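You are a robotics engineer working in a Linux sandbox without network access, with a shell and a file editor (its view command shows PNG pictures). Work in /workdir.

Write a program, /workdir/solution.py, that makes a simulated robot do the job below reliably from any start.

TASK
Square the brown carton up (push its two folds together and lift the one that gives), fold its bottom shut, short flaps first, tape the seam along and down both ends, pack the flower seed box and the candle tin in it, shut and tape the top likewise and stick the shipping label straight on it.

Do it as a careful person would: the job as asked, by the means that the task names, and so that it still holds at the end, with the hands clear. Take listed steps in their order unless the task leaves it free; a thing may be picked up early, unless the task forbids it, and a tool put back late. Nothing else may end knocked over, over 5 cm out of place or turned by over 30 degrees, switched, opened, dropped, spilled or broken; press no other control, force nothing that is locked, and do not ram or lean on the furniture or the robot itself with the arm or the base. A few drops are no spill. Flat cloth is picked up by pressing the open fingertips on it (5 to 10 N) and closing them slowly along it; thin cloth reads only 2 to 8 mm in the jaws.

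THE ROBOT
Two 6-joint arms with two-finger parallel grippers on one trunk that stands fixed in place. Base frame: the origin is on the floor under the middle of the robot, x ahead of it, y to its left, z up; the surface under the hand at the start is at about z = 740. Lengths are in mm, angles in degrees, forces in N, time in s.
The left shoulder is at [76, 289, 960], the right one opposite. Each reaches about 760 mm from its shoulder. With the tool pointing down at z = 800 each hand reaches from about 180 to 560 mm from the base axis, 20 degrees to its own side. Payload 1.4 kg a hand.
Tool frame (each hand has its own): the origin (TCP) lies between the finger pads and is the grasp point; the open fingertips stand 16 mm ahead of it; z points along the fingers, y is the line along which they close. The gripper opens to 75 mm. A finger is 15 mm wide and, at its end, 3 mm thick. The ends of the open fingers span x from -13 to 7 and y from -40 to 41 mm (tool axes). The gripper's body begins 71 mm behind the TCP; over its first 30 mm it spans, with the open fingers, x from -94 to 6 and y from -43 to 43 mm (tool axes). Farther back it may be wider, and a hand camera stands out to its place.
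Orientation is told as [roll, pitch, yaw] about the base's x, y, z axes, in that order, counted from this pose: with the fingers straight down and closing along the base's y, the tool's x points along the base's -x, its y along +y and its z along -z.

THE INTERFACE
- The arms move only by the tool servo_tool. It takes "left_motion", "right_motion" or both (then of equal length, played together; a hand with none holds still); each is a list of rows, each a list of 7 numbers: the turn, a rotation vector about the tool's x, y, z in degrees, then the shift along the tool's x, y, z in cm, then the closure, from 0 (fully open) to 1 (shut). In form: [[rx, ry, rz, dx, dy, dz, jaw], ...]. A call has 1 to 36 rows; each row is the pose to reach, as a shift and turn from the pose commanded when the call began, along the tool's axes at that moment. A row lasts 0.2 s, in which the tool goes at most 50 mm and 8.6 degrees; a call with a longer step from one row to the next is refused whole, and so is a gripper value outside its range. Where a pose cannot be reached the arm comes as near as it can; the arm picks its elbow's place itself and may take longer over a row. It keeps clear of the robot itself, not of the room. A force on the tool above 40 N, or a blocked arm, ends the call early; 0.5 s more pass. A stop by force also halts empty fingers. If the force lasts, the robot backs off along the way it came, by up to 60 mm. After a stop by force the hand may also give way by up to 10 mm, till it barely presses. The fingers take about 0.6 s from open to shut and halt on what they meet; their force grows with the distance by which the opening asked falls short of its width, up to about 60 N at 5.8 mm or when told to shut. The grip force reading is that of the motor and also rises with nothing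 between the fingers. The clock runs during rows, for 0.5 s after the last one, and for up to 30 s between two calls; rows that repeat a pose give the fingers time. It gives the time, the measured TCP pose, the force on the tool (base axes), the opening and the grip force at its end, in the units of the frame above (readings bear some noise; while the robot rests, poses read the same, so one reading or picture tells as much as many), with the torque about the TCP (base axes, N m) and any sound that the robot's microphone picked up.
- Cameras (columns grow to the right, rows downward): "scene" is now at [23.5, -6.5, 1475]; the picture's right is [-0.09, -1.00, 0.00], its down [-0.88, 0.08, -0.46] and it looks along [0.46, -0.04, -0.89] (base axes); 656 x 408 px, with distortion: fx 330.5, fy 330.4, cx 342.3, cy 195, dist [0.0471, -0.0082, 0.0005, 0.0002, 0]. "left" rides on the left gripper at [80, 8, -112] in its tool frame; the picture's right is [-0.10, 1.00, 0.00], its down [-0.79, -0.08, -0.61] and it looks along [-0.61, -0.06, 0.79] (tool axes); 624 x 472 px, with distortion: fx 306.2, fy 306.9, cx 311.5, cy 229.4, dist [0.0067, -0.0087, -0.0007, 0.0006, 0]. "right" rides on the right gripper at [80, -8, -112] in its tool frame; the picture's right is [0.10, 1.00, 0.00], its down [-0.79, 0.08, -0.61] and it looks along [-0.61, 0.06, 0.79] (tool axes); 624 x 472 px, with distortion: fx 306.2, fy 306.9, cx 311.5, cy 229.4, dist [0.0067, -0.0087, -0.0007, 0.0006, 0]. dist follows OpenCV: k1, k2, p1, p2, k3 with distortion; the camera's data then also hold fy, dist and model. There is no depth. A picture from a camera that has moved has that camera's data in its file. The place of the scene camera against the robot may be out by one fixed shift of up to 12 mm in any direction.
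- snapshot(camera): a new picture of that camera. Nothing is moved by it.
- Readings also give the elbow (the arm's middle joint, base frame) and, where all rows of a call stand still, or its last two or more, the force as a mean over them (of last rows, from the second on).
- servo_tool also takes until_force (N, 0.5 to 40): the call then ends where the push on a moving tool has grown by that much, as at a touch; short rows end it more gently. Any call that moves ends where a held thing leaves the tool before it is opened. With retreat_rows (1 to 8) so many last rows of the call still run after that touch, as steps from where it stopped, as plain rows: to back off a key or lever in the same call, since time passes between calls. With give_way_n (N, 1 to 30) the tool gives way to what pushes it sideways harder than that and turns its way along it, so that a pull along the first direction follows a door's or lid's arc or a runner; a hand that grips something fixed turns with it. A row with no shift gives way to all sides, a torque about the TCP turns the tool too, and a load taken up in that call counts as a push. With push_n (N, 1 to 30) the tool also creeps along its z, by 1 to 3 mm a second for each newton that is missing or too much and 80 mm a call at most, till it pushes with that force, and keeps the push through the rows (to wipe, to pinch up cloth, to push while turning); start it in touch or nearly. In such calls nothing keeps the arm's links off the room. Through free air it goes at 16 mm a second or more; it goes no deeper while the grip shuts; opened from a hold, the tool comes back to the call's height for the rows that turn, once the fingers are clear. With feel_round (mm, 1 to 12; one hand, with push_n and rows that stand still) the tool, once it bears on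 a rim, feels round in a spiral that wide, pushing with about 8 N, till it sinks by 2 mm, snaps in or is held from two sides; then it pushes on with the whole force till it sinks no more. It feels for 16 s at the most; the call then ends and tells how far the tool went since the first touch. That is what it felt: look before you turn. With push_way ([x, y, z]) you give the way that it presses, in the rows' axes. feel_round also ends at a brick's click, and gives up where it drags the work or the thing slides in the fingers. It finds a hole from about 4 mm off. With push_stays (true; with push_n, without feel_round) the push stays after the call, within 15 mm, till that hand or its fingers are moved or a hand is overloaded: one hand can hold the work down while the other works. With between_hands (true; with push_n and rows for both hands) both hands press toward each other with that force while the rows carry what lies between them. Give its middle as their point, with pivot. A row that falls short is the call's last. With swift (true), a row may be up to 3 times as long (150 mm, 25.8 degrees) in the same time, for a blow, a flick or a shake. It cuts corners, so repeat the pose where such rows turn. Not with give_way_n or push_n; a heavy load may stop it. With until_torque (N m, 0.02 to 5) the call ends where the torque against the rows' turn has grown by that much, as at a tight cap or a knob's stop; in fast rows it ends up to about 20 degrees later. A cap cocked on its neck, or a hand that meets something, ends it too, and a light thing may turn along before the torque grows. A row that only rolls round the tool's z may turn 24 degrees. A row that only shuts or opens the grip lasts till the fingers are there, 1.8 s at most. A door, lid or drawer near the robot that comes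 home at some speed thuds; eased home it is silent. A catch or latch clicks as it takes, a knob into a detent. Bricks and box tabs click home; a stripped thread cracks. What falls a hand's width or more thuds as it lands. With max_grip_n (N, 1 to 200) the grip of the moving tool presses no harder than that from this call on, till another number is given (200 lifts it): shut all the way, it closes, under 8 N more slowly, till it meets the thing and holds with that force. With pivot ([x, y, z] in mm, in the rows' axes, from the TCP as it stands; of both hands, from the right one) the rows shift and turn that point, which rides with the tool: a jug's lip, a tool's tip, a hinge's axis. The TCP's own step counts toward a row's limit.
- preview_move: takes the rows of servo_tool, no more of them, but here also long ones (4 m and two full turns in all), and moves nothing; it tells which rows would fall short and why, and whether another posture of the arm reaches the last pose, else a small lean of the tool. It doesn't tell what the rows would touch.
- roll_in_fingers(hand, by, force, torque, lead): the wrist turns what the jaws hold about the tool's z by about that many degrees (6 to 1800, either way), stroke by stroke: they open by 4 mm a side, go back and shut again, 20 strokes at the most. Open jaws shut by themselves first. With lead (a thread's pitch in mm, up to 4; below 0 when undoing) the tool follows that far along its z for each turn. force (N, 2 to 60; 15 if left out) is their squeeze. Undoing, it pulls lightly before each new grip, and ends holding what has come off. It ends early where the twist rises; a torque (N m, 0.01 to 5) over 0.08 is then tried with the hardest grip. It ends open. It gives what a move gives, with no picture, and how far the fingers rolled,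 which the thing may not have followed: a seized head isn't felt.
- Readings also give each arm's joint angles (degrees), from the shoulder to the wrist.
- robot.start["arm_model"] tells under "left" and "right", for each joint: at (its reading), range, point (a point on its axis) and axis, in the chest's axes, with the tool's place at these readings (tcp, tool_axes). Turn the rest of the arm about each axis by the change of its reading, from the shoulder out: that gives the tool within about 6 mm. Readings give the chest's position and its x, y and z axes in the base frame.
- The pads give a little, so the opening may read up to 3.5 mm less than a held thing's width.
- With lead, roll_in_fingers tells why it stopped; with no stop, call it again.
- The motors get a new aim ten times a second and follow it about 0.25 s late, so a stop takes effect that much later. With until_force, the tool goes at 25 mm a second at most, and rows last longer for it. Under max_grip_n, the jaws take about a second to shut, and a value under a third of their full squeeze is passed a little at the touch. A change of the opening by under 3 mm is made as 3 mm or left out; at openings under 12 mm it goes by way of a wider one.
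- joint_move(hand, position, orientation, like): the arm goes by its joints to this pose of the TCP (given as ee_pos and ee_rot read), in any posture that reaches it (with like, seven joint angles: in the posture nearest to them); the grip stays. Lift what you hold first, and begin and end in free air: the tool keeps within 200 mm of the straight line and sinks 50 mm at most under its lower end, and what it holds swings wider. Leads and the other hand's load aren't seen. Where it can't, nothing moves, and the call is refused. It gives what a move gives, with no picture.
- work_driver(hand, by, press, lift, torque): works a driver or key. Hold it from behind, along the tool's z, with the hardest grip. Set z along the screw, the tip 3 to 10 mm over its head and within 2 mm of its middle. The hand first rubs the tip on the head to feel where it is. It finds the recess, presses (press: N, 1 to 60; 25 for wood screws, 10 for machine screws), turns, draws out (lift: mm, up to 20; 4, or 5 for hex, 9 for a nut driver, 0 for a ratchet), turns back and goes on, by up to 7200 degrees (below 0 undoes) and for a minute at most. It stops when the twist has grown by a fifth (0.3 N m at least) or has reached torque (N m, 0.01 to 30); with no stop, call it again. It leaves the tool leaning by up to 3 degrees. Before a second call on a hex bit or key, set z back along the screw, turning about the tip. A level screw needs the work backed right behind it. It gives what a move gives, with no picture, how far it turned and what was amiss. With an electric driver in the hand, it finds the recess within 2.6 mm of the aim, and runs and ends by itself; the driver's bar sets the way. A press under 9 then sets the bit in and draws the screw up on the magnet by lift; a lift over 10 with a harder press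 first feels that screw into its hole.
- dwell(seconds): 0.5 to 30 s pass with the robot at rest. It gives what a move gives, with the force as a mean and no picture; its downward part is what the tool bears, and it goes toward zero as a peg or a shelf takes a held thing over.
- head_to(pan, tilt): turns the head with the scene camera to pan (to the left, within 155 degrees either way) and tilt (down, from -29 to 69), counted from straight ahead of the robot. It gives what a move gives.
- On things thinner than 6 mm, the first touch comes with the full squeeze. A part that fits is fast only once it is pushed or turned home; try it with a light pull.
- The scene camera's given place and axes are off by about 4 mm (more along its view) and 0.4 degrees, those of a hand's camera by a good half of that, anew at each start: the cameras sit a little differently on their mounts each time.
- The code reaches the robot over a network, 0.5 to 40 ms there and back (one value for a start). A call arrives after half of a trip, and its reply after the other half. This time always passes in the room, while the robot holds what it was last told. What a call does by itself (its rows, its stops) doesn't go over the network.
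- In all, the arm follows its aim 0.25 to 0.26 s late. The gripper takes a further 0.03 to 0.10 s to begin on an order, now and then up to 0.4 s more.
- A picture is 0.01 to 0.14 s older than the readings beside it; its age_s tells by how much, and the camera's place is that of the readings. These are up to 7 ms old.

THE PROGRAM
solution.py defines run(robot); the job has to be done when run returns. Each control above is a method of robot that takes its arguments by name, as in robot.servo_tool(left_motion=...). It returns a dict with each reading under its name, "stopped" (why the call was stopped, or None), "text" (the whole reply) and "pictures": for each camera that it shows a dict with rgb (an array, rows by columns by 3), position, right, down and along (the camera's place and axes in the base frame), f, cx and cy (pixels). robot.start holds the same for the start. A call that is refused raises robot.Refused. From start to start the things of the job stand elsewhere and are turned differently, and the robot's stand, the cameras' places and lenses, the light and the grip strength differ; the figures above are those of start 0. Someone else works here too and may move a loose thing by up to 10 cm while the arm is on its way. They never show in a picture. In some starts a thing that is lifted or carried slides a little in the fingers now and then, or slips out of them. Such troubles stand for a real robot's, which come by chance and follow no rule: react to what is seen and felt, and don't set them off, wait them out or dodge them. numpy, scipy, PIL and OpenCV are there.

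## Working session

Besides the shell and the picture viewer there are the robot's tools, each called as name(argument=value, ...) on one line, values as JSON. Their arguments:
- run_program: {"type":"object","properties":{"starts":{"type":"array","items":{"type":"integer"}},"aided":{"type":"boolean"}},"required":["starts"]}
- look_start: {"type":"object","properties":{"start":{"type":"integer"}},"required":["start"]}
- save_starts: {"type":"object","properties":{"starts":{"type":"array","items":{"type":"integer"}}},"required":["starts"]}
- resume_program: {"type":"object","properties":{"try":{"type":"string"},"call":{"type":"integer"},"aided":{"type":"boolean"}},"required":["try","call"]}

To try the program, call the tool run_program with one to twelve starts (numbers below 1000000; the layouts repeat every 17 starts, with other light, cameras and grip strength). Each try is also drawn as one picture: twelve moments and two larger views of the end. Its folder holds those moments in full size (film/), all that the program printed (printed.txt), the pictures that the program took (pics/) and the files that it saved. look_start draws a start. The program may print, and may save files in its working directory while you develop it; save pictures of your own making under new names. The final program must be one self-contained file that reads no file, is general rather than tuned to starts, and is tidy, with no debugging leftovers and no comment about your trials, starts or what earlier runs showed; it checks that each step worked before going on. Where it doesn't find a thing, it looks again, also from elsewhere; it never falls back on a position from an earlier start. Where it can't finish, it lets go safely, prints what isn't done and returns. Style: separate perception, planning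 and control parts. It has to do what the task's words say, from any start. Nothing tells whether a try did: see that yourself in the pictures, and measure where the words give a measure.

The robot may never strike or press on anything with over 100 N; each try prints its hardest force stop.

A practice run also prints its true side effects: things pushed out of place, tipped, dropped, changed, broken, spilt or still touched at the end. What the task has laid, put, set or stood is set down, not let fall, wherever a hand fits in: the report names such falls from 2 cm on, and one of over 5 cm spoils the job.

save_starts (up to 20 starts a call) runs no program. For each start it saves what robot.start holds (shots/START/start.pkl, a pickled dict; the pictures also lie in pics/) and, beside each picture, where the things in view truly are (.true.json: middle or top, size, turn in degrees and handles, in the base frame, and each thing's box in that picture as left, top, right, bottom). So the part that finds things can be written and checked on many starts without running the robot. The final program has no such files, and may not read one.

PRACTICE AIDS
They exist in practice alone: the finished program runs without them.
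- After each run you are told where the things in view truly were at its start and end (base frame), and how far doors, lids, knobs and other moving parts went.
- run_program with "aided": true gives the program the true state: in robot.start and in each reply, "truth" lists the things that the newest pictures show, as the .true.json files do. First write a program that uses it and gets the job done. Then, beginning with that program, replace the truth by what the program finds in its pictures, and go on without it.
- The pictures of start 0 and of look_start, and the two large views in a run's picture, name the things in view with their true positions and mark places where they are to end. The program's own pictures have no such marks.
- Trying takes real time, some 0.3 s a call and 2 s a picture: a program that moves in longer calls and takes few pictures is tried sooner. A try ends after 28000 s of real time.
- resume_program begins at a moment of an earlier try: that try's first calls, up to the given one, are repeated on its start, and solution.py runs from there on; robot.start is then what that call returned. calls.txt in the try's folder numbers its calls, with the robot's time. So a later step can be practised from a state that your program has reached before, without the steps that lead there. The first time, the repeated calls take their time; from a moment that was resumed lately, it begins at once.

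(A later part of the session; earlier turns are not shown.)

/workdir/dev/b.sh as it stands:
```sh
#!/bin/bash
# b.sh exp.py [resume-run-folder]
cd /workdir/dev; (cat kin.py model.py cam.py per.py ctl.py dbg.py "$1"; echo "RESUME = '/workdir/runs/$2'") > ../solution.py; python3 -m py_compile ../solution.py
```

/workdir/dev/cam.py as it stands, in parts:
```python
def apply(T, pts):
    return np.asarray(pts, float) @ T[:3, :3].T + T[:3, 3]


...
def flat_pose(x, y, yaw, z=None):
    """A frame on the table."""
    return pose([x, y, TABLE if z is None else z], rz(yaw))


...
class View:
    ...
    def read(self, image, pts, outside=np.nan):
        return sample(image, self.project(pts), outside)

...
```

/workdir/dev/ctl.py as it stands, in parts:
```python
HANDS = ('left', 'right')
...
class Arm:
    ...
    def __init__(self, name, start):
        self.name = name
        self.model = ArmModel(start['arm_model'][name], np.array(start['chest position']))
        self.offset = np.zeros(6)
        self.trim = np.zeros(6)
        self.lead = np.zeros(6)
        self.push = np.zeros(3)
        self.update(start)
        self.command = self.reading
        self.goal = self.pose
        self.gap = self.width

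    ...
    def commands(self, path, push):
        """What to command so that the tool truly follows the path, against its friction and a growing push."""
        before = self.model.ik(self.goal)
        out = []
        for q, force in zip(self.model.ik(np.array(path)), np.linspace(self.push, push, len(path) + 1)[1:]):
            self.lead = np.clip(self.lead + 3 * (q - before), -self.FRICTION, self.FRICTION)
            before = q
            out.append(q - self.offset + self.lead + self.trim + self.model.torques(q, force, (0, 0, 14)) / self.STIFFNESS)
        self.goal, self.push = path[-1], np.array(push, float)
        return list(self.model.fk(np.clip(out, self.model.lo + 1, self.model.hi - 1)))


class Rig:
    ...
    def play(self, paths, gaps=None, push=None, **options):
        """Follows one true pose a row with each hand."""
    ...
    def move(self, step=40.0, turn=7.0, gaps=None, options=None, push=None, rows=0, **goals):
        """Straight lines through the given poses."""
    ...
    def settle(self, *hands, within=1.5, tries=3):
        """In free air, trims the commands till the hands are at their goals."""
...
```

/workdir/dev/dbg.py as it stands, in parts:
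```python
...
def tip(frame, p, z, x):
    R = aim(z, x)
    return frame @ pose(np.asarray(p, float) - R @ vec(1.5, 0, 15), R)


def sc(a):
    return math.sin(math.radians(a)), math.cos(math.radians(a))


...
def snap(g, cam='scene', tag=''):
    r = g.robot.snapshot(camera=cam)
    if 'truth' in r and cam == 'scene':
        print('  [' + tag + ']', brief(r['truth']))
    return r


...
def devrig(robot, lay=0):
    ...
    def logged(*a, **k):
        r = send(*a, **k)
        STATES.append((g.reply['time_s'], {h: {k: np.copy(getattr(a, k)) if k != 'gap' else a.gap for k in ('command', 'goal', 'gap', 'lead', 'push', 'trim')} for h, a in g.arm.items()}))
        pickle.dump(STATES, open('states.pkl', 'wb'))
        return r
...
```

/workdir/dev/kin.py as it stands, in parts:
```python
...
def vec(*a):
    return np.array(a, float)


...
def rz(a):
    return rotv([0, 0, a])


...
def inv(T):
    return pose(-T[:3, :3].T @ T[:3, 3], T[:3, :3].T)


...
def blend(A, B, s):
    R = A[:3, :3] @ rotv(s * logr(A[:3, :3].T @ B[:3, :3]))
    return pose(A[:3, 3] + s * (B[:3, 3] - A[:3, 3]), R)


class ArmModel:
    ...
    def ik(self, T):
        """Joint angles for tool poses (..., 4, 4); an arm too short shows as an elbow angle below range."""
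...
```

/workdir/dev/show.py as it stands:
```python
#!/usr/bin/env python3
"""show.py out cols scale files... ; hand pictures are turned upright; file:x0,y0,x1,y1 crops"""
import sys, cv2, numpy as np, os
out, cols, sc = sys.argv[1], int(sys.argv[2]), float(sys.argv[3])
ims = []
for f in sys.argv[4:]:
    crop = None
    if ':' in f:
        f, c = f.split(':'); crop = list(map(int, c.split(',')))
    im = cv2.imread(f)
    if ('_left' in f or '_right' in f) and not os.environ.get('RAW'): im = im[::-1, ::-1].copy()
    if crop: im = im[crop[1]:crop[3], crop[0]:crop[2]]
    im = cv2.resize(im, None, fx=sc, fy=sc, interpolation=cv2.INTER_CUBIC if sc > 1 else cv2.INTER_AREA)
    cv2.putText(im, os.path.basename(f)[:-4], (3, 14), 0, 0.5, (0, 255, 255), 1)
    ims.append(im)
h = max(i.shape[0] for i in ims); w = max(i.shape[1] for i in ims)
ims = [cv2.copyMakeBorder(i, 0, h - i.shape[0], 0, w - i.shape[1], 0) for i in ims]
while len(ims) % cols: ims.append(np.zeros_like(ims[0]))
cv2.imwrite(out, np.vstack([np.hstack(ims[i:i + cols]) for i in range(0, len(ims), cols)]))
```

View /workdir/tmp/a.png

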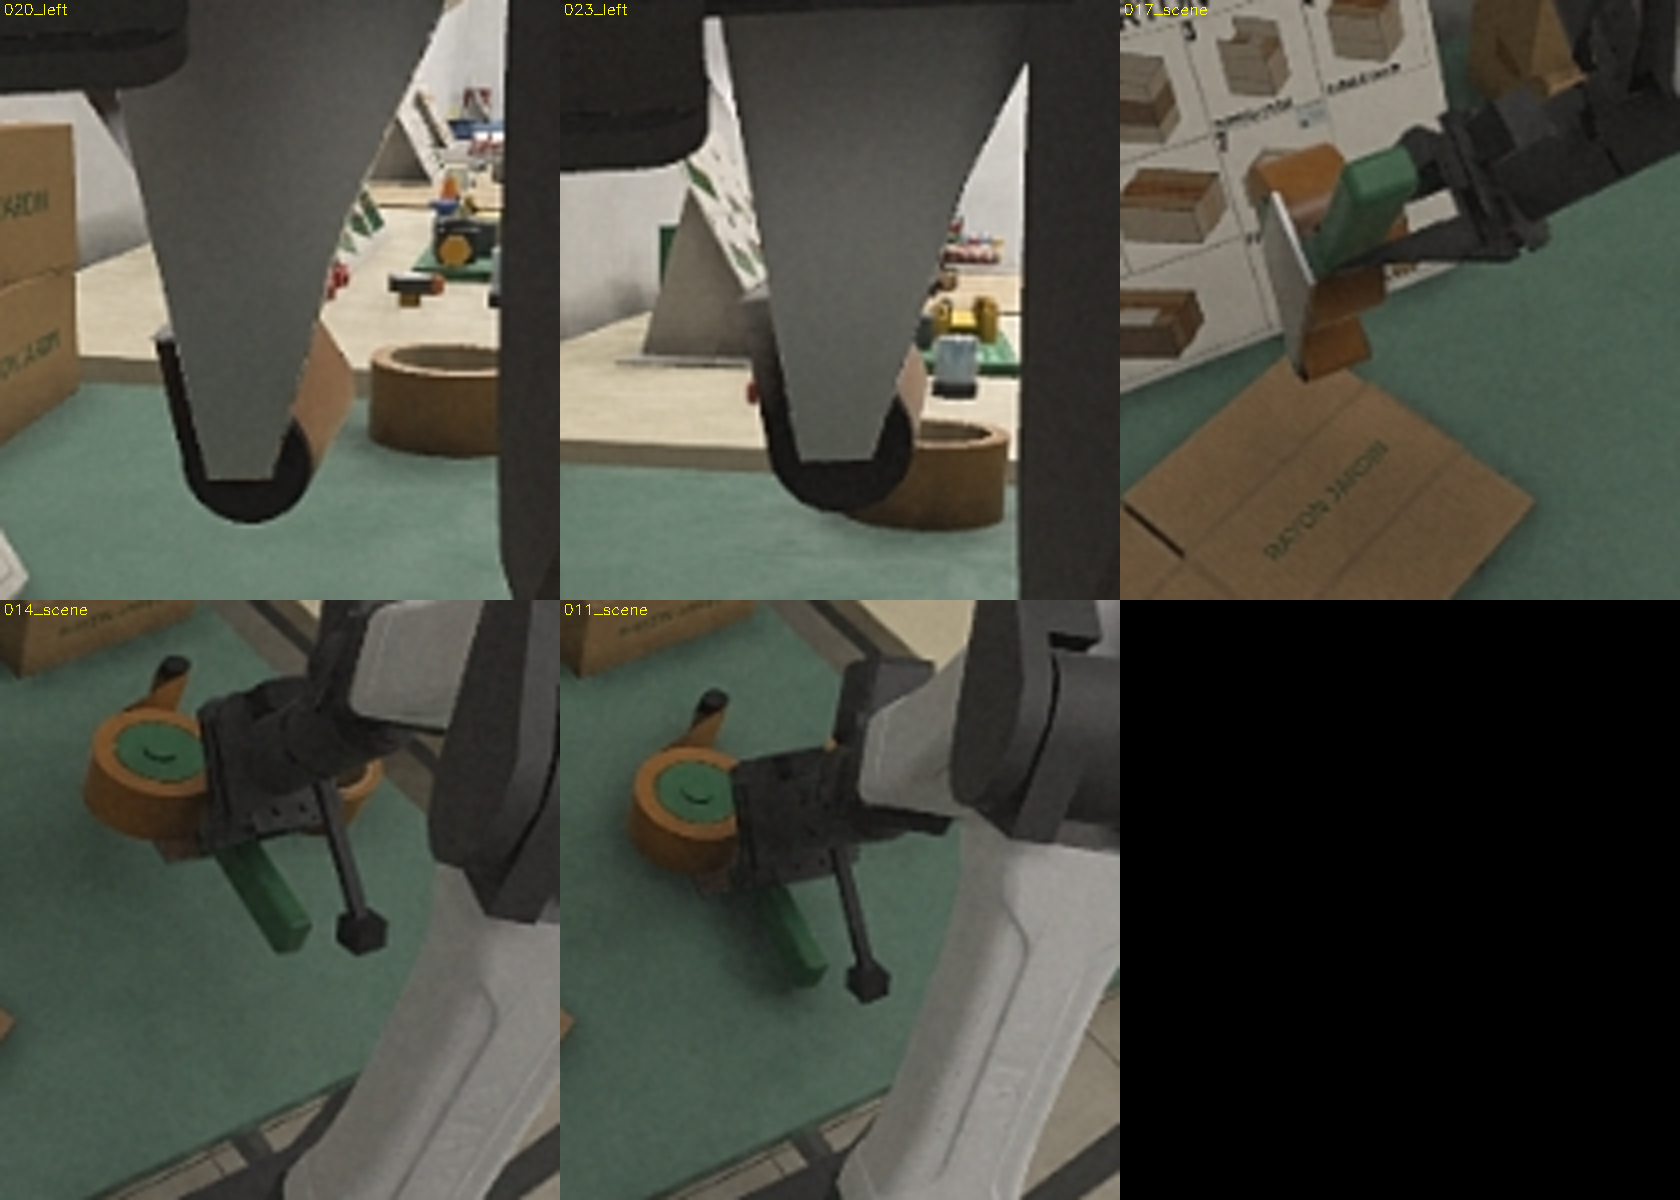

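```bash
cd /workdir; cat tmp/lay.py; cat dev/cam.py; cat dev/exp11.py dev/exp12.py; python3 -c "
import pickle
L=pickle.load(open('tmp/lay.pkl','rb'))
print(type(L), len(L))
t=L[15]
print(t if not isinstance(t,dict) else {k:v for k,v in t.items()})
" | cut -c1-2500
```

```text
exec(open('/workdir/dev/base.py').read())
GUN={0:(359,-524,16),1:(519,-593,9),3:(496,-627,3),5:(596,-655,2),6:(506,-524,10),9:(550,-579,6),10:(450,-557,13),14:(601,-635,1),15:(460,-531,-11)}
ims=[];LAY={}
k=3.6
def px(p): return np.stack([(480-p[...,1])/k,(900-p[...,0])/k],-1).round().astype(np.int32)
def rect(im,x,y,yaw,a,b,c,dx=0):
    P=apply(flat_pose(x,y,yaw),[(dx+s*a/2,t*b/2,0) for s,t in ((1,1),(1,-1),(-1,-1),(-1,1))]); cv2.polylines(im,[px(P)],True,c,1)
for s in range(17):
    T={}
    for f in glob.glob(f'shots/{s}/pics/*.true.json')+glob.glob(f'runs/*_start{s}/pics/000*.true.json'):
        d=json.load(open(f))
        for t in (d if isinstance(d,list) else d.get('things',[])):
            if 'now' not in t and 'centre' in t: T[(t['name'],)+tuple(np.round(t['centre'][:2]))]=t
    LAY[s]=list(T.values())
    v=View(loadpic(f'shots/{s}/pics/000_scene.png'))
    im=(topdown(v,742,(100,900),(-800,480),k,False)*0.6+60).astype(np.uint8)
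    for t in T.values():
        n=t['name'];x,y=t['centre'][:2]
        if n=='brown carton': rect(im,x,y,t['yaw'],374,254,(255,255,0),75); print(s,'carton',x,y,t['yaw'],end='; ')
        elif 'label' in n and 'ship' in n: continue
        else:
            rect(im,x,y,t['yaw'],t['size'][0],t['size'][1],(0,255,255) if n in('candle tin','flower seed box') else (255,0,0))
            if n in('candle tin','flower seed box','label feeder','leaflet'): print(n.split()[-1],int(x),int(y),end='; ')
    print()
    if s in GUN: rect(im,*GUN[s],307,125,(255,0,255))
    for y in (300,-300): cv2.circle(im,tuple(map(int,px(vec(110,y)))),3,(255,255,255),-1)
    cv2.putText(im,str(s),(3,15),0,.55,(255,255,255),2); ims.append(im)
pickle.dump(LAY,open('tmp/lay.pkl','wb'))
sheet(ims,4,'tmp/a.png')
def apply(T, pts):
    return np.asarray(pts, float) @ T[:3, :3].T + T[:3, 3]


def shift(x, y, z):
    return pose([x, y, z], np.eye(3))


def flat_pose(x, y, yaw, z=None):
    """A frame on the table."""
    return pose([x, y, TABLE if z is None else z], rz(yaw))


def yaw_of(T):
    return math.degrees(math.atan2(T[1, 0], T[0, 0]))


def nudge(T, six):
    return T @ pose(six[:3], rotv(six[3:]))


def sample(image, px, outside=np.nan):
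    """Bilinear values of a float image at pixel positions (..., 2)."""
    flat = np.asarray(px, np.float32).reshape(-1, 2)
    pad = -len(flat) % 1024
    grid = np.vstack([flat, np.zeros((pad, 2), np.float32)]).reshape(-1, 1024, 2)
    out = cv2.remap(image, grid[..., 0], grid[..., 1], cv2.INTER_LINEAR,
                    borderMode=cv2.BORDER_CONSTANT, borderValue=(outside,) * 4)
    return out.reshape((-1,) + image.shape[2:])[:len(flat)].reshape(np.shape(px)[:-1] + image.shape[2:])


class View:
    """A picture with its camera: projects points and casts rays."""

    def __init__(self, pic):
        self.rgb = np.ascontiguousarray(pic['rgb'], np.uint8)
        self.K = np.array([[pic['f'], 0, pic['cx']], [0, pic.get('fy', pic['f']), pic['cy']], [0, 0, 1.0]])
        self.dist = np.array(pic.get('dist', np.zeros(5)), float)
        U, _, Vt = np.linalg.svd(np.column_stack([pic['right'], pic['down'], pic['along']]))
        self.T = self.told = pose(pic['position'], U @ Vt)
        self.smooth = cv2.GaussianBlur(self.rgb.astype(np.float32), (0, 0), 0.7)
        r, g, b = np.moveaxis(self.smooth, -1, 0)
        self.warm = (r - g) / (r + g + 10)
        self.grey = (r + g + b) / 3

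    def project(self, pts, T=None):
        T = self.T if T is None else T
        c = (np.asarray(pts, float) - T[:3, 3]) @ T[:3, :3]
        z = np.maximum(c[..., 2], 1.0)
        x, y = c[..., 0] / z, c[..., 1] / z
        r2 = np.minimum(x * x + y * y, 4.0)
        k1, k2, p1, p2, k3 = self.dist
        g = 1 + r2 * (k1 + r2 * (k2 + r2 * k3))
        xd = x * g + 2 * p1 * x * y + p2 * (r2 + 2 * x * x)
        yd = y * g + p1 * (r2 + 2 * y * y) + 2 * p2 * x * y
        return np.stack([self.K[0, 0] * xd + self.K[0, 2], self.K[1, 1] * yd + self.K[1, 2]], -1)

    def rays(self, px):
        n = cv2.undistortPoints(np.asarray(px, float).reshape(-1, 1, 2), self.K, self.dist).reshape(-1, 2)
        return np.c_[n, np.ones(len(n))] @ self.T[:3, :3].T

    def on_level(self, px, z):
        d = self.rays(px)
        return self.T[:3, 3] + d * ((z - self.T[2, 3]) / d[:, 2])[:, None]

    def read(self, image, pts, outside=np.nan):
        return sample(image, self.project(pts), outside)

    def normals(self, pts, along, outward, T=None):
        """Pixel positions of edge points and the unit normals of their edges in the picture."""
        p = self.project(pts, T)
        t = self.project(pts + along, T) - p
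        n = np.c_[t[:, 1], -t[:, 0]] / (np.linalg.norm(t, axis=1)[:, None] + 1e-9)
        return p, n * np.sign(((self.project(pts + outward, T) - p) * n).sum(1))[:, None]

    def card_edges(self, p, n, reach):
        """Where brown card meets the green table along each normal; and which were found."""
        s = np.arange(-reach - 2.5, reach + 2.6, 0.5)
        warm = np.nan_to_num(sample(self.warm, p[:, None] + n[:, None] * s[:, None]))
        fall = (warm[:, 4:-6] - warm[:, 6:-4]) * ((warm[:, :-10] > 0.04) & (warm[:, 10:] < -0.05))
        weight = np.maximum(fall, 0) * (np.abs(np.arange(fall.shape[1]) - fall.argmax(1)[:, None]) <= 3)
        off = (weight * s[5:-5]).sum(1) / np.maximum(weight.sum(1), 1e-9)
        return p + n * off[:, None], fall.max(1) > 0.02
C = flat_pose(370, -47, -65.6)
Z = vec(0, 0, 1); U = C[:3, 0]; V = C[:3, 1]
def L(u, z, t=45): s, c = sc(t); return tip(C, (u, 0, z), (s, 0, -c), (0, -1, 0))
def R(u, z, t=45): s, c = sc(t); return tip(C, (u, 0, z), rz(-24) @ (-s, 0, -c), rz(-8) @ (0, -1, 0))
def arc(a, r=150, out=4, t=45): s, c = sc(a); return R(110 + r * c + out * s, 3.5 + r * s - out * c, t)
def tips(g, tag):
    print(tag, *[f"{h[0]} {apply(inv(C) @ g.arm[h].pose, vec(1.5, 0, 15)).round()} F{(g.arm[h].force @ C[:3,:3]).round()}" for h in HANDS], end='')
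    snap(g)
def squared(g):
    g.robot.head_to(pan=-14, tilt=58)
    g.move(left=[L(-130, 100), L(-120, 10)], right=[R(280, 100), R(272, 12)], gaps=dict(left=0, right=7)); g.settle(*HANDS)
    g.move(left=L(-120, 1), right=R(272, -1), step=3, push=dict(left=-1 * Z, right=-1 * Z))
    g.move(left=L(-113, 1), right=R(264, -1), rows=6, push=dict(left=6 * U - 2 * Z, right=-6 * U - 2 * Z))
    g.move(left=L(-113, 1), right=R(264, 10), rows=4, push=dict(left=15 * U - 3 * Z, right=-15 * U))
    for a, H in ((12, 12), (25, 6), (45, 3)):
        g.move(left=L(-113, 1), right=arc(a, 150, 5), step=10, push=dict(left=H * U - 4 * Z, right=-H * U))
    g.move(left=L(-113, 1), right=[arc(70, 146, 5), arc(90, 143, 6)], step=12, push=dict(left=-4 * Z, right=0 * U))
def F(a, r=66):
    s, c = sc(a)
    p = vec(50, -51, 155) + r * vec(0, -c, -s) + 4 * vec(0, -s, c)
    e = 60 - a * 0.25
    return tip(C, p, (-0.2, sc(e)[1], -sc(e)[0]), (1, 0, 0))
def S(a, r=64):
    s, c = sc(a)
    p = vec(112, -48, 70) + r * vec(-s, -c, 0) + 4 * vec(c, -s, 0)
    z = rz(-30 - a * 0.45) @ vec(-1, 0, -0.45)
    return tip(C, p, z, np.cross(z, Z) * -1)
def run(robot):
    g = devrig(robot, 15)
    squared(g)
    g.move(right=arc(90, 141, 6), rows=3, push=dict(right=-4 * Z)); tips(g, '90')
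    g.move(left=L(-113, 2), push=dict(left=0 * Z)); g.move(left=L(-150, 3), step=8); tips(g, 'off')
    g.move(left=[L(-165, 190, 30), L(-40, 190, 25), L(-40, 165, 25)]); tips(g, 'over')
    g.move(left=L(-40, 157, 25), rows=4, push=dict(left=-6 * Z)); tips(g, 'press')
    g.move(right=[R(125, 160), R(170, 190)], gaps=dict(right=0), push=dict(right=0 * Z)); tips(g, 'free')
    g.move(right=shift(0, 0, 30) @ F(0))
    for top in (45, 90, 120):
        g.move(right=[F(a) for a in range(0, top + 1, 15)], step=12); tips(g, f'{top}')
        g.move(right=[F(a) for a in range(top, -1, -15)] + [shift(0, 0, 10) @ F(0)], step=20); tips(g, '  back')
    g.robot.dwell(seconds=10); tips(g, 'later')
    snap(g, 'right')
C = flat_pose(370, -47, -65.6)
Z = vec(0, 0, 1); U = C[:3, 0]; V = C[:3, 1]
def L(u, z, t=45): s, c = sc(t); return tip(C, (u, 0, z), (s, 0, -c), (0, -1, 0))
def R(u, z, t=45): s, c = sc(t); return tip(C, (u, 0, z), rz(-24) @ (-s, 0, -c), rz(-8) @ (0, -1, 0))
def arc(a, r=150, out=4, t=45): s, c = sc(a); return R(110 + r * c + out * s, 3.5 + r * s - out * c, t)
def tips(g, tag):
    print(tag, *[f"{h[0]} {apply(inv(C) @ g.arm[h].pose, vec(1.5, 0, 15)).round()} F{(g.arm[h].force @ C[:3,:3]).round()}" for h in HANDS], end='')
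    snap(g)
def squared(g):
    g.robot.head_to(pan=-14, tilt=58)
    g.move(left=[L(-130, 100), L(-120, 10)], right=[R(280, 100), R(272, 12)], gaps=dict(left=0, right=7)); g.settle(*HANDS)
    g.move(left=L(-120, 1), right=R(272, -1), step=3, push=dict(left=-1 * Z, right=-1 * Z))
    g.move(left=L(-113, 1), right=R(264, -1), rows=6, push=dict(left=6 * U - 2 * Z, right=-6 * U - 2 * Z))
    g.move(left=L(-113, 1), right=R(264, 10), rows=4, push=dict(left=15 * U - 3 * Z, right=-15 * U))
    for a, H in ((12, 12), (25, 6), (45, 3)):
        g.move(left=L(-113, 1), right=arc(a, 150, 5), step=10, push=dict(left=H * U - 4 * Z, right=-H * U))
    g.move(left=L(-113, 1), right=[arc(70, 146, 5), arc(90, 143, 6)], step=12, push=dict(left=-4 * Z, right=0 * U))
def state(g):
    r = g.robot.snapshot(camera='scene')['truth']
    c = [t for t in r if t['name'] == 'brown carton'][0]
    a = [t['now'] if 'back' not in t['name'] else 180 - t['now'] for t in r if t['name'].endswith('wall')][0]
    return a, flat_pose(*c['centre'][:2], c['yaw'])
def run(robot):
    g = devrig(robot, 15)
    g.move(right=[arc(100, 143, 5)], step=8, push=dict(right=-2 * Z)); tips(g, '100')
    g.move(right=[arc(a, 145, 4) for a in (110, 120, 130)], step=8, push=dict(right=0 * Z)); tips(g, '130')
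    g.move(right=[arc(a, 165, 10) for a in (120, 105, 90, 75)] + [R(200, 200)], step=10); tips(g, 'free')
    for top in (145, 155):
        a0, K = state(g)
        if a0 < 68: break
        def on(a, dz): s, c = sc(a); return tip(K, (50 + 150 * c, 0, 7 + 150 * s + dz), (-0.3, 0.2, -1), (0, -1, 0))
        g.move(right=[on(a0, 40), on(a0, 8)], gaps=dict(right=0))
        g.move(right=on(a0, 0), rows=3, push=dict(right=-2 * Z))
        g.move(right=[on(a, 0) for a in np.linspace(a0, 100, 4)[1:]], step=8); tips(g, '100')
        g.move(right=[on(a, 0) for a in np.linspace(100, top, 6)[1:]], step=8, push=dict(right=0 * Z)); tips(g, str(top))
        g.move(right=[on(a, 3 + (top - a) / 2) for a in np.linspace(top, 80, 6)[1:]], step=10); tips(g, 'free')
    robot.dwell(seconds=20); tips(g, 'later')
<class 'dict'> 17
[{'name': 'brown carton', 'centre': [369.0, -47.0, 742.0], 'size': [220.0, 101.0, 4.0], 'yaw': -66.0, 'tilt': 0, 'foot_top_z': [740.0, 743.0], 'box': [193, 90, 250, 162]}, {'name': 'flower seed box', 'centre': [374.0, 279.0, 760.0], 'size': [85.0, 42.0, 40.0], 'yaw': -20.0, 'tilt': 0, 'foot_top_z': [740.0, 780.0], 'box': [377, 112, 443, 194]}, {'name': 'candle tin', 'centre': [447.0, 159.0, 761.0], 'size': [55.0, 55.0, 42.0], 'yaw': -176.0, 'tilt': 0, 'foot_top_z': [740.0, 782.0], 'box': [297, 187, 337, 234]}, {'name': 'shipping label', 'centre': [537.0, 191.0, 815.0], 'size': [76.0, 114.0, 0.0], 'yaw': -100.0, 'tilt': 0, 'foot_top_z': [814.0, 816.0], 'box': [317, 250, 379, 308]}, {'name': 'spare tape roll', 'centre': [385.0, 405.0, 764.0], 'size': [98.0, 98.0, 48.0], 'yaw': -90.0, 'tilt': 0, 'foot_top_z': [740.0, 788.0], 'box': [463, 106, 570, 198]}, {'name': 'label feeder', 'centre': [563.0, 186.0, 777.0], 'size': [120.0, 118.0, 75.0], 'yaw': -100.0, 'tilt': 0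, 'foot_top_z': [740.0, 815.0], 'box': [301, 234, 389, 319]}, {'name': 'spare printer roll', 'centre': [605.0, 375.0, 780.0], 'size': [92.0, 92.0, 80.0], 'yaw': -90.0, 'tilt': 0, 'foot_top_z': [740.0, 820.0]}]
```

```bash
cd /workdir; python3 tmp/lay.py
```

```text
0 carton 381.0 -168.0 -89.0; box 248 -14; tin 320 88; feeder 546 132; 
1 carton 474.0 -265.0 -75.0; box 502 -58; tin 560 66; 
2 carton 465.0 -229.0 -93.0; box 363 52; tin 465 140; feeder 641 48; leaflet 770 -277; 
3 carton 471.0 -235.0 -85.0; box 350 -44; tin 468 21; feeder 603 -19; 
4 carton 399.0 -160.0 -95.0; box 315 69; tin 388 217; feeder 589 77; 
5 carton 475.0 -182.0 -65.0; box 421 6; tin 580 129; 
box 256 -60; tin 313 134; feeder 454 143; 
7 carton 439.0 -166.0 -104.0; box 393 54; tin 365 161; feeder 646 63; 
8 carton 419.0 -165.0 -86.0; box 402 94; tin 396 254; feeder 598 129; leaflet 736 -281; 
box 461 -54; tin 391 61; feeder 619 53; 
10 carton 335.0 -187.0 -99.0; box 255 47; tin 417 144; feeder 550 122; 
11 carton 413.0 -253.0 -72.0; box 419 -30; tin 368 119; feeder 552 136; 
12 carton 445.0 -132.0 -78.0; box 276 130; tin 300 231; feeder 619 72; 
13 carton 389.0 -217.0 -100.0; box 335 -7; tin 301 100; feeder 561 18; leaflet 674 -318; 
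box 502 65; tin 425 -84; feeder 683 17; 
15 carton 369.0 -47.0 -66.0; box 374 279; tin 447 159; feeder 563 186; 
16 carton 395.0 -209.0 -89.0; box 259 -55; tin 320 46; feeder 564 34; 
```

View /workdir/tmp/a.png

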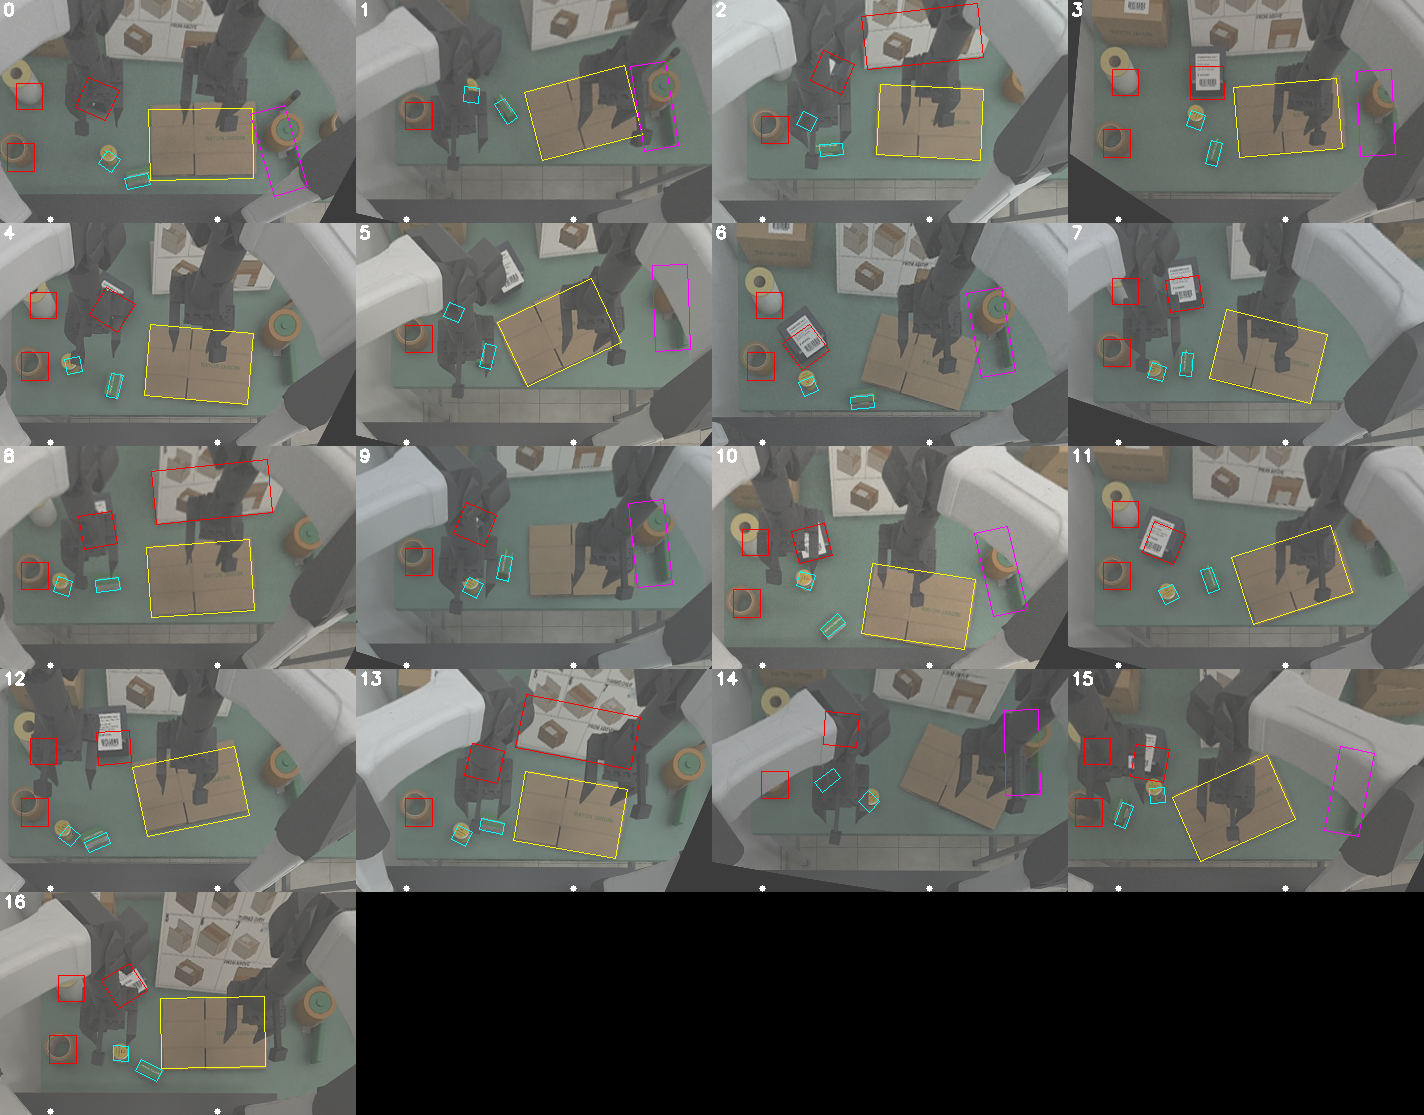

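```bash
cd /workdir/dev; python3 - <<'E'
s=open('ctl.py').read()
s=s.replace("""        self.push = np.zeros(3)
        self.update""","""        self.push = np.zeros(3)
        self.load = np.zeros(4)
        self.update""")
s=s.replace("""        for q, force in zip(self.model.ik(np.array(path)), np.linspace(self.push, push, len(path) + 1)[1:]):
            self.lead = np.clip(self.lead + 3 * (q - before), -self.FRICTION, self.FRICTION)
            before = q
            out.append(q - self.offset + self.lead + self.trim + self.model.torques(q, force, (0, 0, 14)) / self.STIFFNESS)
""","""        for q, force in zip(self.model.ik(np.array(path)), np.linspace(self.push, push, len(path) + 1)[1:]):
            self.lead = np.clip(self.lead + 3 * (q - before), -self.FRICTION, self.FRICTION)
            before = q
            torques = self.model.torques(q, force, self.point) + self.model.torques(q, (0, 0, self.load[3]), self.load[:3])
            out.append(q - self.offset + self.lead + self.trim + torques / self.STIFFNESS)
""")
s=s.replace("        self.load = np.zeros(4)\n","        self.point = vec(0, 0, 14)\n        self.load = np.zeros(4)\n")
open('ctl.py','w').write(s)
s=open('dbg.py').read()
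s=s.replace("'push', 'trim')","'push', 'trim', 'load', 'point')")
s+='''

X, Y, Z = np.eye(3)


def truth(g):
    r = g.robot.snapshot(camera='scene')['truth']
    c = [t for t in r if t['name'] == 'brown carton']
    w = [t['now'] if 'back' not in t['name'] else 180 - t['now'] for t in r if t['name'].endswith('wall')]
    return r, (c[0] if c else None), (w[0] if w else None)


def tips(g, tag, F=np.eye(4), hands=HANDS, shot=True):
    print(tag, *[f"{h[0]} {apply(inv(F) @ g.arm[h].pose, vec(1.5, 0, 15)).round()} F{(g.arm[h].force @ F[:3,:3]).round()}" for h in hands], end='' if shot else '\\n')
    if shot: snap(g)
'''
open('dbg.py','w').write(s)
E
cat > exp14.py <<'E'
def drag(g, C0, C1):
    def at(C, z): return dict(left=tip(np.eye(4), apply(C, (-50, 0, z)), (0.3, -0.3, -1), -X), right=tip(np.eye(4), apply(C, (200, 0, z)), (0.3, 0.1, -1), -X))
    a, b = at(C0, 100), at(C0, 20)
    g.move(left=[a['left'], b['left']], right=[a['right'], b['right']], gaps=dict(left=0, right=0)); g.settle(*HANDS)
    g.move(**at(C0, 8), rows=4, push=dict(left=-4 * Z, right=-4 * Z)); tips(g, 'on', C0)
    way = [at(blend(C0, C1, s), 8) for s in np.linspace(0, 1, 12)[1:]]
    g.play({h: [w[h] for w in way] for h in HANDS}); tips(g, 'there', C1)
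    g.move(**at(C1, 8), rows=2, push=dict(left=0 * Z, right=0 * Z))
    g.move(**at(C1, 60)); tips(g, 'off', C1)
def square(g, C):
    U = C[:3, 0]
    def L(u, z, t=45): s, c = sc(t); return tip(C, (u, 0, z), (s, 0, -c), (0, -1, 0))
    def R(u, z, t=45): s, c = sc(t); return tip(C, (u, 0, z), rz(-15) @ (-s, 0, -c), rz(-5) @ (0, -1, 0))
    def arc(a, r=150, out=4, t=45): s, c = sc(a); return R(110 + r * c + out * s, 3.5 + r * s - out * c, t)
    g.move(left=[L(-125, 60), L(-120, 10)], right=[R(275, 60), R(272, 12)], gaps=dict(left=0, right=7)); g.settle(*HANDS)
    g.move(left=L(-120, 1), right=R(272, -1), step=3, push=dict(left=-1 * Z, right=-1 * Z))
    g.move(left=L(-113, 1), right=R(264, -1), rows=6, push=dict(left=6 * U - 2 * Z, right=-6 * U - 2 * Z))
    g.move(left=L(-113, 1), right=R(264, 10), rows=4, push=dict(left=15 * U - 3 * Z, right=-15 * U))
    for a, H in ((12, 12), (25, 6), (45, 3)):
        g.move(left=L(-113, 1), right=arc(a, 150, 5), step=10, push=dict(left=H * U - 4 * Z, right=-H * U))
    g.move(left=L(-113, 1), right=[arc(70, 146, 5), arc(90, 143, 6)], step=12, push=dict(left=-4 * Z, right=0 * U)); tips(g, '90', C)
    g.move(right=arc(95, 141, 6), rows=3, push=dict(right=-4 * Z)); tips(g, '95', C)
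    g.move(left=L(-113, 2), push=dict(left=0 * Z)); g.move(left=L(-150, 3), step=8); g.move(left=L(-260, 150))
    for a in (110, 125, 142):
        g.move(right=arc(a, 143, 5, 45 - (a - 90) * 0.3), step=8, push=dict(right=-4 * Z if a < 120 else -3 * Z)); tips(g, str(a), C, ['right'])
    g.move(right=[arc(a, 150, 5, 35) for a in (130, 115, 100, 85)] + [R(200, 200)], step=10, push=dict(right=0 * Z)); tips(g, 'free', C, [])
    g.robot.dwell(seconds=15); tips(g, 'later', C, [])
def run(robot):
    g = devrig(robot, 15)
    g.robot.head_to(pan=-14, tilt=58)
    drag(g, flat_pose(370, -47, -65.6), flat_pose(400, -130, -90))
    _, c, a = truth(g)
    square(g, flat_pose(*c['centre'][:2], c['yaw']))
E
./b.sh exp14.py
```

```text
(no output)
```

run_program(starts=[15], aided=true)

```text
start 15: the program ran to its end; ended at 59 s after 39 calls; force stops 0; side effects: none; picture: runs/024_start15/film.png
truly, at the start (base frame, mm): brown carton middle [369.0, -47.0, 742.0], turned -66.0 degrees; flower seed box middle [374.0, 279.0, 760.0], turned -20.0 degrees; brown carton inside top [329.0, -65.0, 818.0], turned -66.0 degrees; candle tin middle [447.0, 159.0, 761.0], turned -176.0 degrees; shipping label middle [537.0, 191.0, 815.0], turned -100.0 degrees; brown carton left bottom flap middle [277.0, -50.0, 748.0], turned to 0.0 degrees (shut 90.0, open 0.0); brown carton front bottom flap middle [288.0, -84.0, 742.0], turned to 0.0 degrees (shut 90.0, open 0.0); brown carton left wall middle [355.0, -15.0, 748.0], turned to 2.0 degrees (shut 90.0, open 0.0); brown carton left top flap middle [432.0, 20.0, 748.0], turned to 0.0 degrees (shut 90.0, open 0.0); brown carton back bottom flap middle [350.0, -220.0, 751.0], turned to 0.0 degrees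 (shut 90.0, open 0.0); brown carton front top flap middle [450.0, -10.0, 742.0], turned to 0.0 degrees (shut 90.0, open 0.0); brown carton back wall middle [431.0, -183.0, 751.0], turned to 178.0 degrees (shut 90.0, open 0.0); brown carton back top flap middle [512.0, -147.0, 751.0], turned to 0.0 degrees (shut 90.0, open 0.0); spare tape roll middle [385.0, 405.0, 764.0], turned -90.0 degrees; label feeder middle [563.0, 186.0, 777.0], turned -100.0 degrees; spare printer roll middle [605.0, 375.0, 780.0], turned -90.0 degrees
truly, at the end (base frame, mm): brown carton middle [408.0, -116.0, 742.0], turned -92.0 degrees; flower seed box middle [374.0, 279.0, 760.0], turned -20.0 degrees; brown carton inside top [364.0, -115.0, 818.0], turned -92.0 degrees; candle tin middle [447.0, 159.0, 761.0], turned -176.0 degrees; shipping label middle [537.0, 191.0, 815.0], turned -100.0 degrees; brown carton right wall middle [405.0, -240.0, 817.0], turned to 80.4 degrees (shut 90.0, open 0.0); brown carton right top flap middle [490.0, -243.0, 817.0], turned to -0.0 degrees (shut 90.0, open 0.0); brown carton left wall middle [411.0, -17.0, 818.0], turned to 80.4 degrees (shut 90.0, open 0.0); brown carton left bottom flap middle [326.0, -15.0, 818.0], turned to 0.0 degrees (shut 90.0, open 0.0); brown carton right bottom flap middle [320.0, -238.0, 817.0], turned to -0.0 degrees (shut 90.0, open 0.0); brown carton back wall middle [408.0, -141.0, 893.0], turned to 99.6 degrees (shut 90.0, open 0.0); brown carton back top flap middle [496.0, -143.0, 893.0], turned to 0.0 degrees (shut 90.0, open 0.0); brown carton left top flap middle [496.0, -19.0, 818.0], turned to 0.0 degrees (shut 90.0, open 0.0); brown carton back bottom flap middle [319.0, -139.0, 893.0], turned to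 0.0 degrees (shut 90.0, open 0.0); label feeder middle [563.0, 186.0, 777.0], turned -100.0 degrees; green tape gun middle [460.0, -531.0, 769.0], turned -12.0 degrees
truly, parts that move: brown carton left bottom flap turns from 90 (shut) to 0 (open) degrees: 0 at the start, 0 to 0 on the way, 0 at the end; brown carton front bottom flap turns from 90 (shut) to 0 (open) degrees: 0 at the start, 0 to 0 on the way, 0 at the end; brown carton left wall turns from 90 (shut) to 0 (open) degrees: 2 at the start, 2 to 135 on the way, 80.4 at the end; brown carton left top flap turns from 90 (shut) to 0 (open) degrees: 0 at the start, 0 to 0 on the way, 0 at the end; brown carton back bottom flap turns from 90 (shut) to 0 (open) degrees: 0 at the start, 0 to 0 on the way, 0 at the end; brown carton front top flap turns from 90 (shut) to 0 (open) degrees: 0 at the start, 0 to 0 on the way, 0 at the end; brown carton back wall turns from 90 (shut) to 0 (open) degrees: 178 at the start, 45 to 178 on the way, 99.6 at the end; brown carton back top flap turns from 90 (shut) to 0 (open) degrees: 0 at the start, 0 to 0 on the way, 0 at the end
on l [-55.   0.  10.] F[-3. -0.  9.] r [198.  -8.   8.] F[-1.  0.  6.]  [] Lw=2 carton [369, -47, 742] y-66 t0;
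there l [-65.  -6.  10.] F[-4. -2.  9.] r [193.   4.   9.] F[-1.  1.  1.]  [] Lw=2 carton [400, -116, 742] y-82 t0;
off l [-51.   0.  60.] F[-0. -1. -1.] r [198.   1.  61.] F[ 0.  1. -1.]  [] Lw=2 carton [405, -120, 742] y-84 t0;
90 l [-115.    2.    0.] F[-2. -0.  7.] r [120.   1. 147.] F[ 2.  1. -0.]  [] Lw=89 carton [413, -121, 743] y-91 t1;
95 l [-115.    2.    0.] F[-2.  0.  5.] r [107.   3. 146.] F[2. 1. 5.]  [] Lw=95 carton [413, -121, 743] y-91 t1;
110 r [ 68.   7. 139.] F[0. 2. 3.]  [] Lw=110 carton [412, -121, 742] y-90 t0;
125 r [ 34.   5. 124.] F[-1.  0.  2.]  [] Lw=123 carton [407, -120, 742] y-92 t0;
142 r [  3.  -0. 104.] F[ 3. -2.  8.]  [] Lw=135 carton [408, -114, 742] y-92 t0;
free  [] Lw=80 carton [408, -116, 742] y-92 t0;
later  [] Lw=80 carton [408, -116, 742] y-92 t0;
```

```bash
cd /workdir; tail -14 runs/024_start15/calls.txt | tr '\n' ';'; python3 dev/show.py tmp/a.png 3 1.6 $(ls runs/024_start15/pics/*_scene.png | tail -4 | head -3 | sed 's/$/:150,100,480,330/')
```

```text
26 28.5 s snapshot;27 29.3 s servo_tool;28 30.8 s servo_tool;29 32.4 s servo_tool;30 33.9 s servo_tool;31 34.0 s snapshot;32 35.5 s servo_tool;33 35.5 s snapshot;34 37.3 s servo_tool;35 37.3 s snapshot;36 42.9 s servo_tool;37 42.9 s snapshot;38 58.5 s dwell;39 58.5 s snapshot;
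```

View /workdir/tmp/a.png

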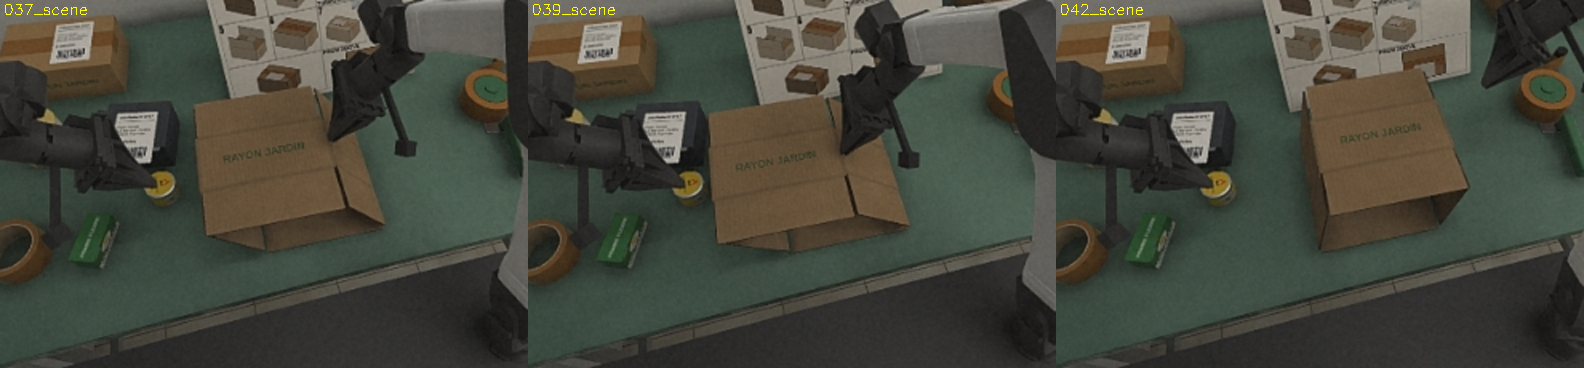

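```bash
cd /workdir/dev; python3 - <<'E'
s=open('exp14.py').read()
s=s[:s.index('def run(')]+'''def run(robot):
    g = devrig(robot, 15)
    C = flat_pose(405, -120, -84)
    def R(u, z, t=45): s, c = sc(t); return tip(C, (u, 0, z), rz(-15) @ (-s, 0, -c), rz(-5) @ (0, -1, 0))
    def arc(a, r=150, out=4, t=45): s, c = sc(a); return R(110 + r * c + out * s, 3.5 + r * s - out * c, t)
    robot.dwell(seconds=25); tips(g, 'held', C, ['right'])
    for k in range(3):
        g.move(right=[arc(a, 143, 5, 35) for a in (130, 115, 100, 90)], step=10, push=dict(right=-1 * Z)); tips(g, '90', C, ['right'])
        g.move(right=[arc(80, 170, 5, 35)], step=10, push=dict(right=0 * Z)); tips(g, 'free', C, [])
        if k == 2: break
        a0 = truth(g)[2]
        g.move(right=[arc(a0 - 5, 143, 5, 45)], step=10)
        g.move(right=[arc(a0 + 5, 143, 5, 45)], step=10, push=dict(right=-3 * Z))
        g.move(right=[arc(a, 143, 5, 45 - (a - 90) * 0.3) for a in (100, 110, 125, 140)], step=8, push=dict(right=-(3 + 6 * k) * Z)); tips(g, 'over', C, ['right'])
'''
open('exp15.py','w').write(s)
E
./b.sh exp15.py 024_start15
```

```text
(no output)
```

resume_program(try="runs/024_start15", call=35, aided=true)

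```text
start 15: the program ran to its end; ended at 90 s after 24 calls; force stops 0; side effects: none; picture: runs/025_start15/film.png
truly, at the start (base frame, mm): brown carton middle [369.0, -47.0, 742.0], turned -66.0 degrees; flower seed box middle [374.0, 279.0, 760.0], turned -20.0 degrees; brown carton inside top [329.0, -65.0, 818.0], turned -66.0 degrees; candle tin middle [447.0, 159.0, 761.0], turned -176.0 degrees; shipping label middle [537.0, 191.0, 815.0], turned -100.0 degrees; brown carton left bottom flap middle [277.0, -50.0, 748.0], turned to 0.0 degrees (shut 90.0, open 0.0); brown carton front bottom flap middle [288.0, -84.0, 742.0], turned to 0.0 degrees (shut 90.0, open 0.0); brown carton left wall middle [355.0, -15.0, 748.0], turned to 2.0 degrees (shut 90.0, open 0.0); brown carton left top flap middle [432.0, 20.0, 748.0], turned to 0.0 degrees (shut 90.0, open 0.0); brown carton back bottom flap middle [350.0, -220.0, 751.0], turned to 0.0 degrees (shut 90.0, open 0.0); brown carton front top flap middle [450.0, -10.0, 742.0], turned to 0.0 degrees (shut 90.0, open 0.0); brown carton back wall middle [431.0, -183.0, 751.0], turned to 178.0 degrees (shut 90.0, open 0.0); brown carton back top flap middle [512.0, -147.0, 751.0], turned to 0.0 degrees (shut 90.0, open 0.0); spare tape roll middle [385.0, 405.0, 764.0], turned -90.0 degrees; label feeder middle [563.0, 186.0, 777.0], turned -100.0 degrees; spare printer roll middle [605.0, 375.0, 780.0], turned -90.0 degrees
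truly, at the end (base frame, mm): brown carton middle [406.0, -52.0, 742.0], turned -93.0 degrees; flower seed box middle [374.0, 279.0, 760.0], turned -20.0 degrees; brown carton inside top [362.0, -49.0, 818.0], turned -93.0 degrees; candle tin middle [447.0, 159.0, 761.0], turned -176.0 degrees; shipping label middle [537.0, 191.0, 815.0], turned -100.0 degrees; brown carton left wall middle [413.0, 63.0, 819.0], turned to 92.7 degrees (shut 90.0, open 0.0); brown carton left bottom flap middle [329.0, 69.0, 819.0], turned to 0.0 degrees (shut 90.0, open 0.0); brown carton right wall middle [400.0, -160.0, 819.0], turned to 92.7 degrees (shut 90.0, open 0.0); brown carton right top flap middle [485.0, -165.0, 818.0], turned to -0.0 degrees (shut 90.0, open 0.0); brown carton left top flap middle [498.0, 58.0, 819.0], turned to 0.0 degrees (shut 90.0, open 0.0); brown carton right bottom flap middle [315.0, -155.0, 818.0], turned to -0.0 degrees (shut 90.0, open 0.0); brown carton back wall middle [407.0, -45.0, 895.0], turned to 87.3 degrees (shut 90.0, open 0.0); brown carton back bottom flap middle [318.0, -39.0, 895.0], turned to 0.0 degrees (shut 90.0, open 0.0); brown carton back top flap middle [496.0, -50.0, 895.0], turned to 0.0 degrees (shut 90.0, open 0.0); label feeder middle [563.0, 186.0, 777.0], turned -100.0 degrees; brown carton front bottom flap middle [318.0, -47.0, 742.0], turned to 0.0 degrees (shut 90.0, open 0.0)
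truly, parts that move: brown carton left bottom flap turns from 90 (shut) to 0 (open) degrees: 0 at the start, 0 to 0 on the way, 0 at the end; brown carton front bottom flap turns from 90 (shut) to 0 (open) degrees: 0 at the start, 0 to 0 on the way, 0 at the end; brown carton left wall turns from 90 (shut) to 0 (open) degrees: 2 at the start, 2 to 135 on the way, 92.7 at the end; brown carton left top flap turns from 90 (shut) to 0 (open) degrees: 0 at the start, 0 to 0 on the way, 0 at the end; brown carton back bottom flap turns from 90 (shut) to 0 (open) degrees: 0 at the start, 0 to 0 on the way, 0 at the end; brown carton front top flap turns from 90 (shut) to 0 (open) degrees: 0 at the start, 0 to 0 on the way, 0 at the end; brown carton back wall turns from 90 (shut) to 0 (open) degrees: 178 at the start, 45 to 178 on the way, 87.3 at the end; brown carton back top flap turns from 90 (shut) to 0 (open) degrees: 0 at the start, 0 to 0 on the way, 0 at the end
held r [  3.  -0. 104.] F[ 3. -2.  7.]  [] Lw=135 carton [408, -113, 742] y-92 t0;
90 r [112.  -2. 147.] F[-1. -1.  1.]  [] Lw=95 carton [408, -126, 742] y-91 t0;
free  [] Lw=93 carton [408, -126, 742] y-91 t0;
over r [ 9. -4. 91.] F[1. 1. 0.]  [] Lw=127 carton [406, -79, 742] y-93 t0;
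90 r [116.  -0. 143.] F[-0. -3.  0.]  [] Lw=93 carton [408, -75, 742] y-92 t0;
free  [] Lw=93 carton [408, -75, 742] y-92 t0;
over r [ 21. -14.  72.] F[ 1. -1.  0.]  [] Lw=112 carton [406, -54, 742] y-93 t0;
90 r [117.  -0. 143.] F[-1. -2. -0.]  [] Lw=93 carton [406, -52, 742] y-93 t0;
free  [] Lw=93 carton [406, -52, 742] y-93 t0;
```

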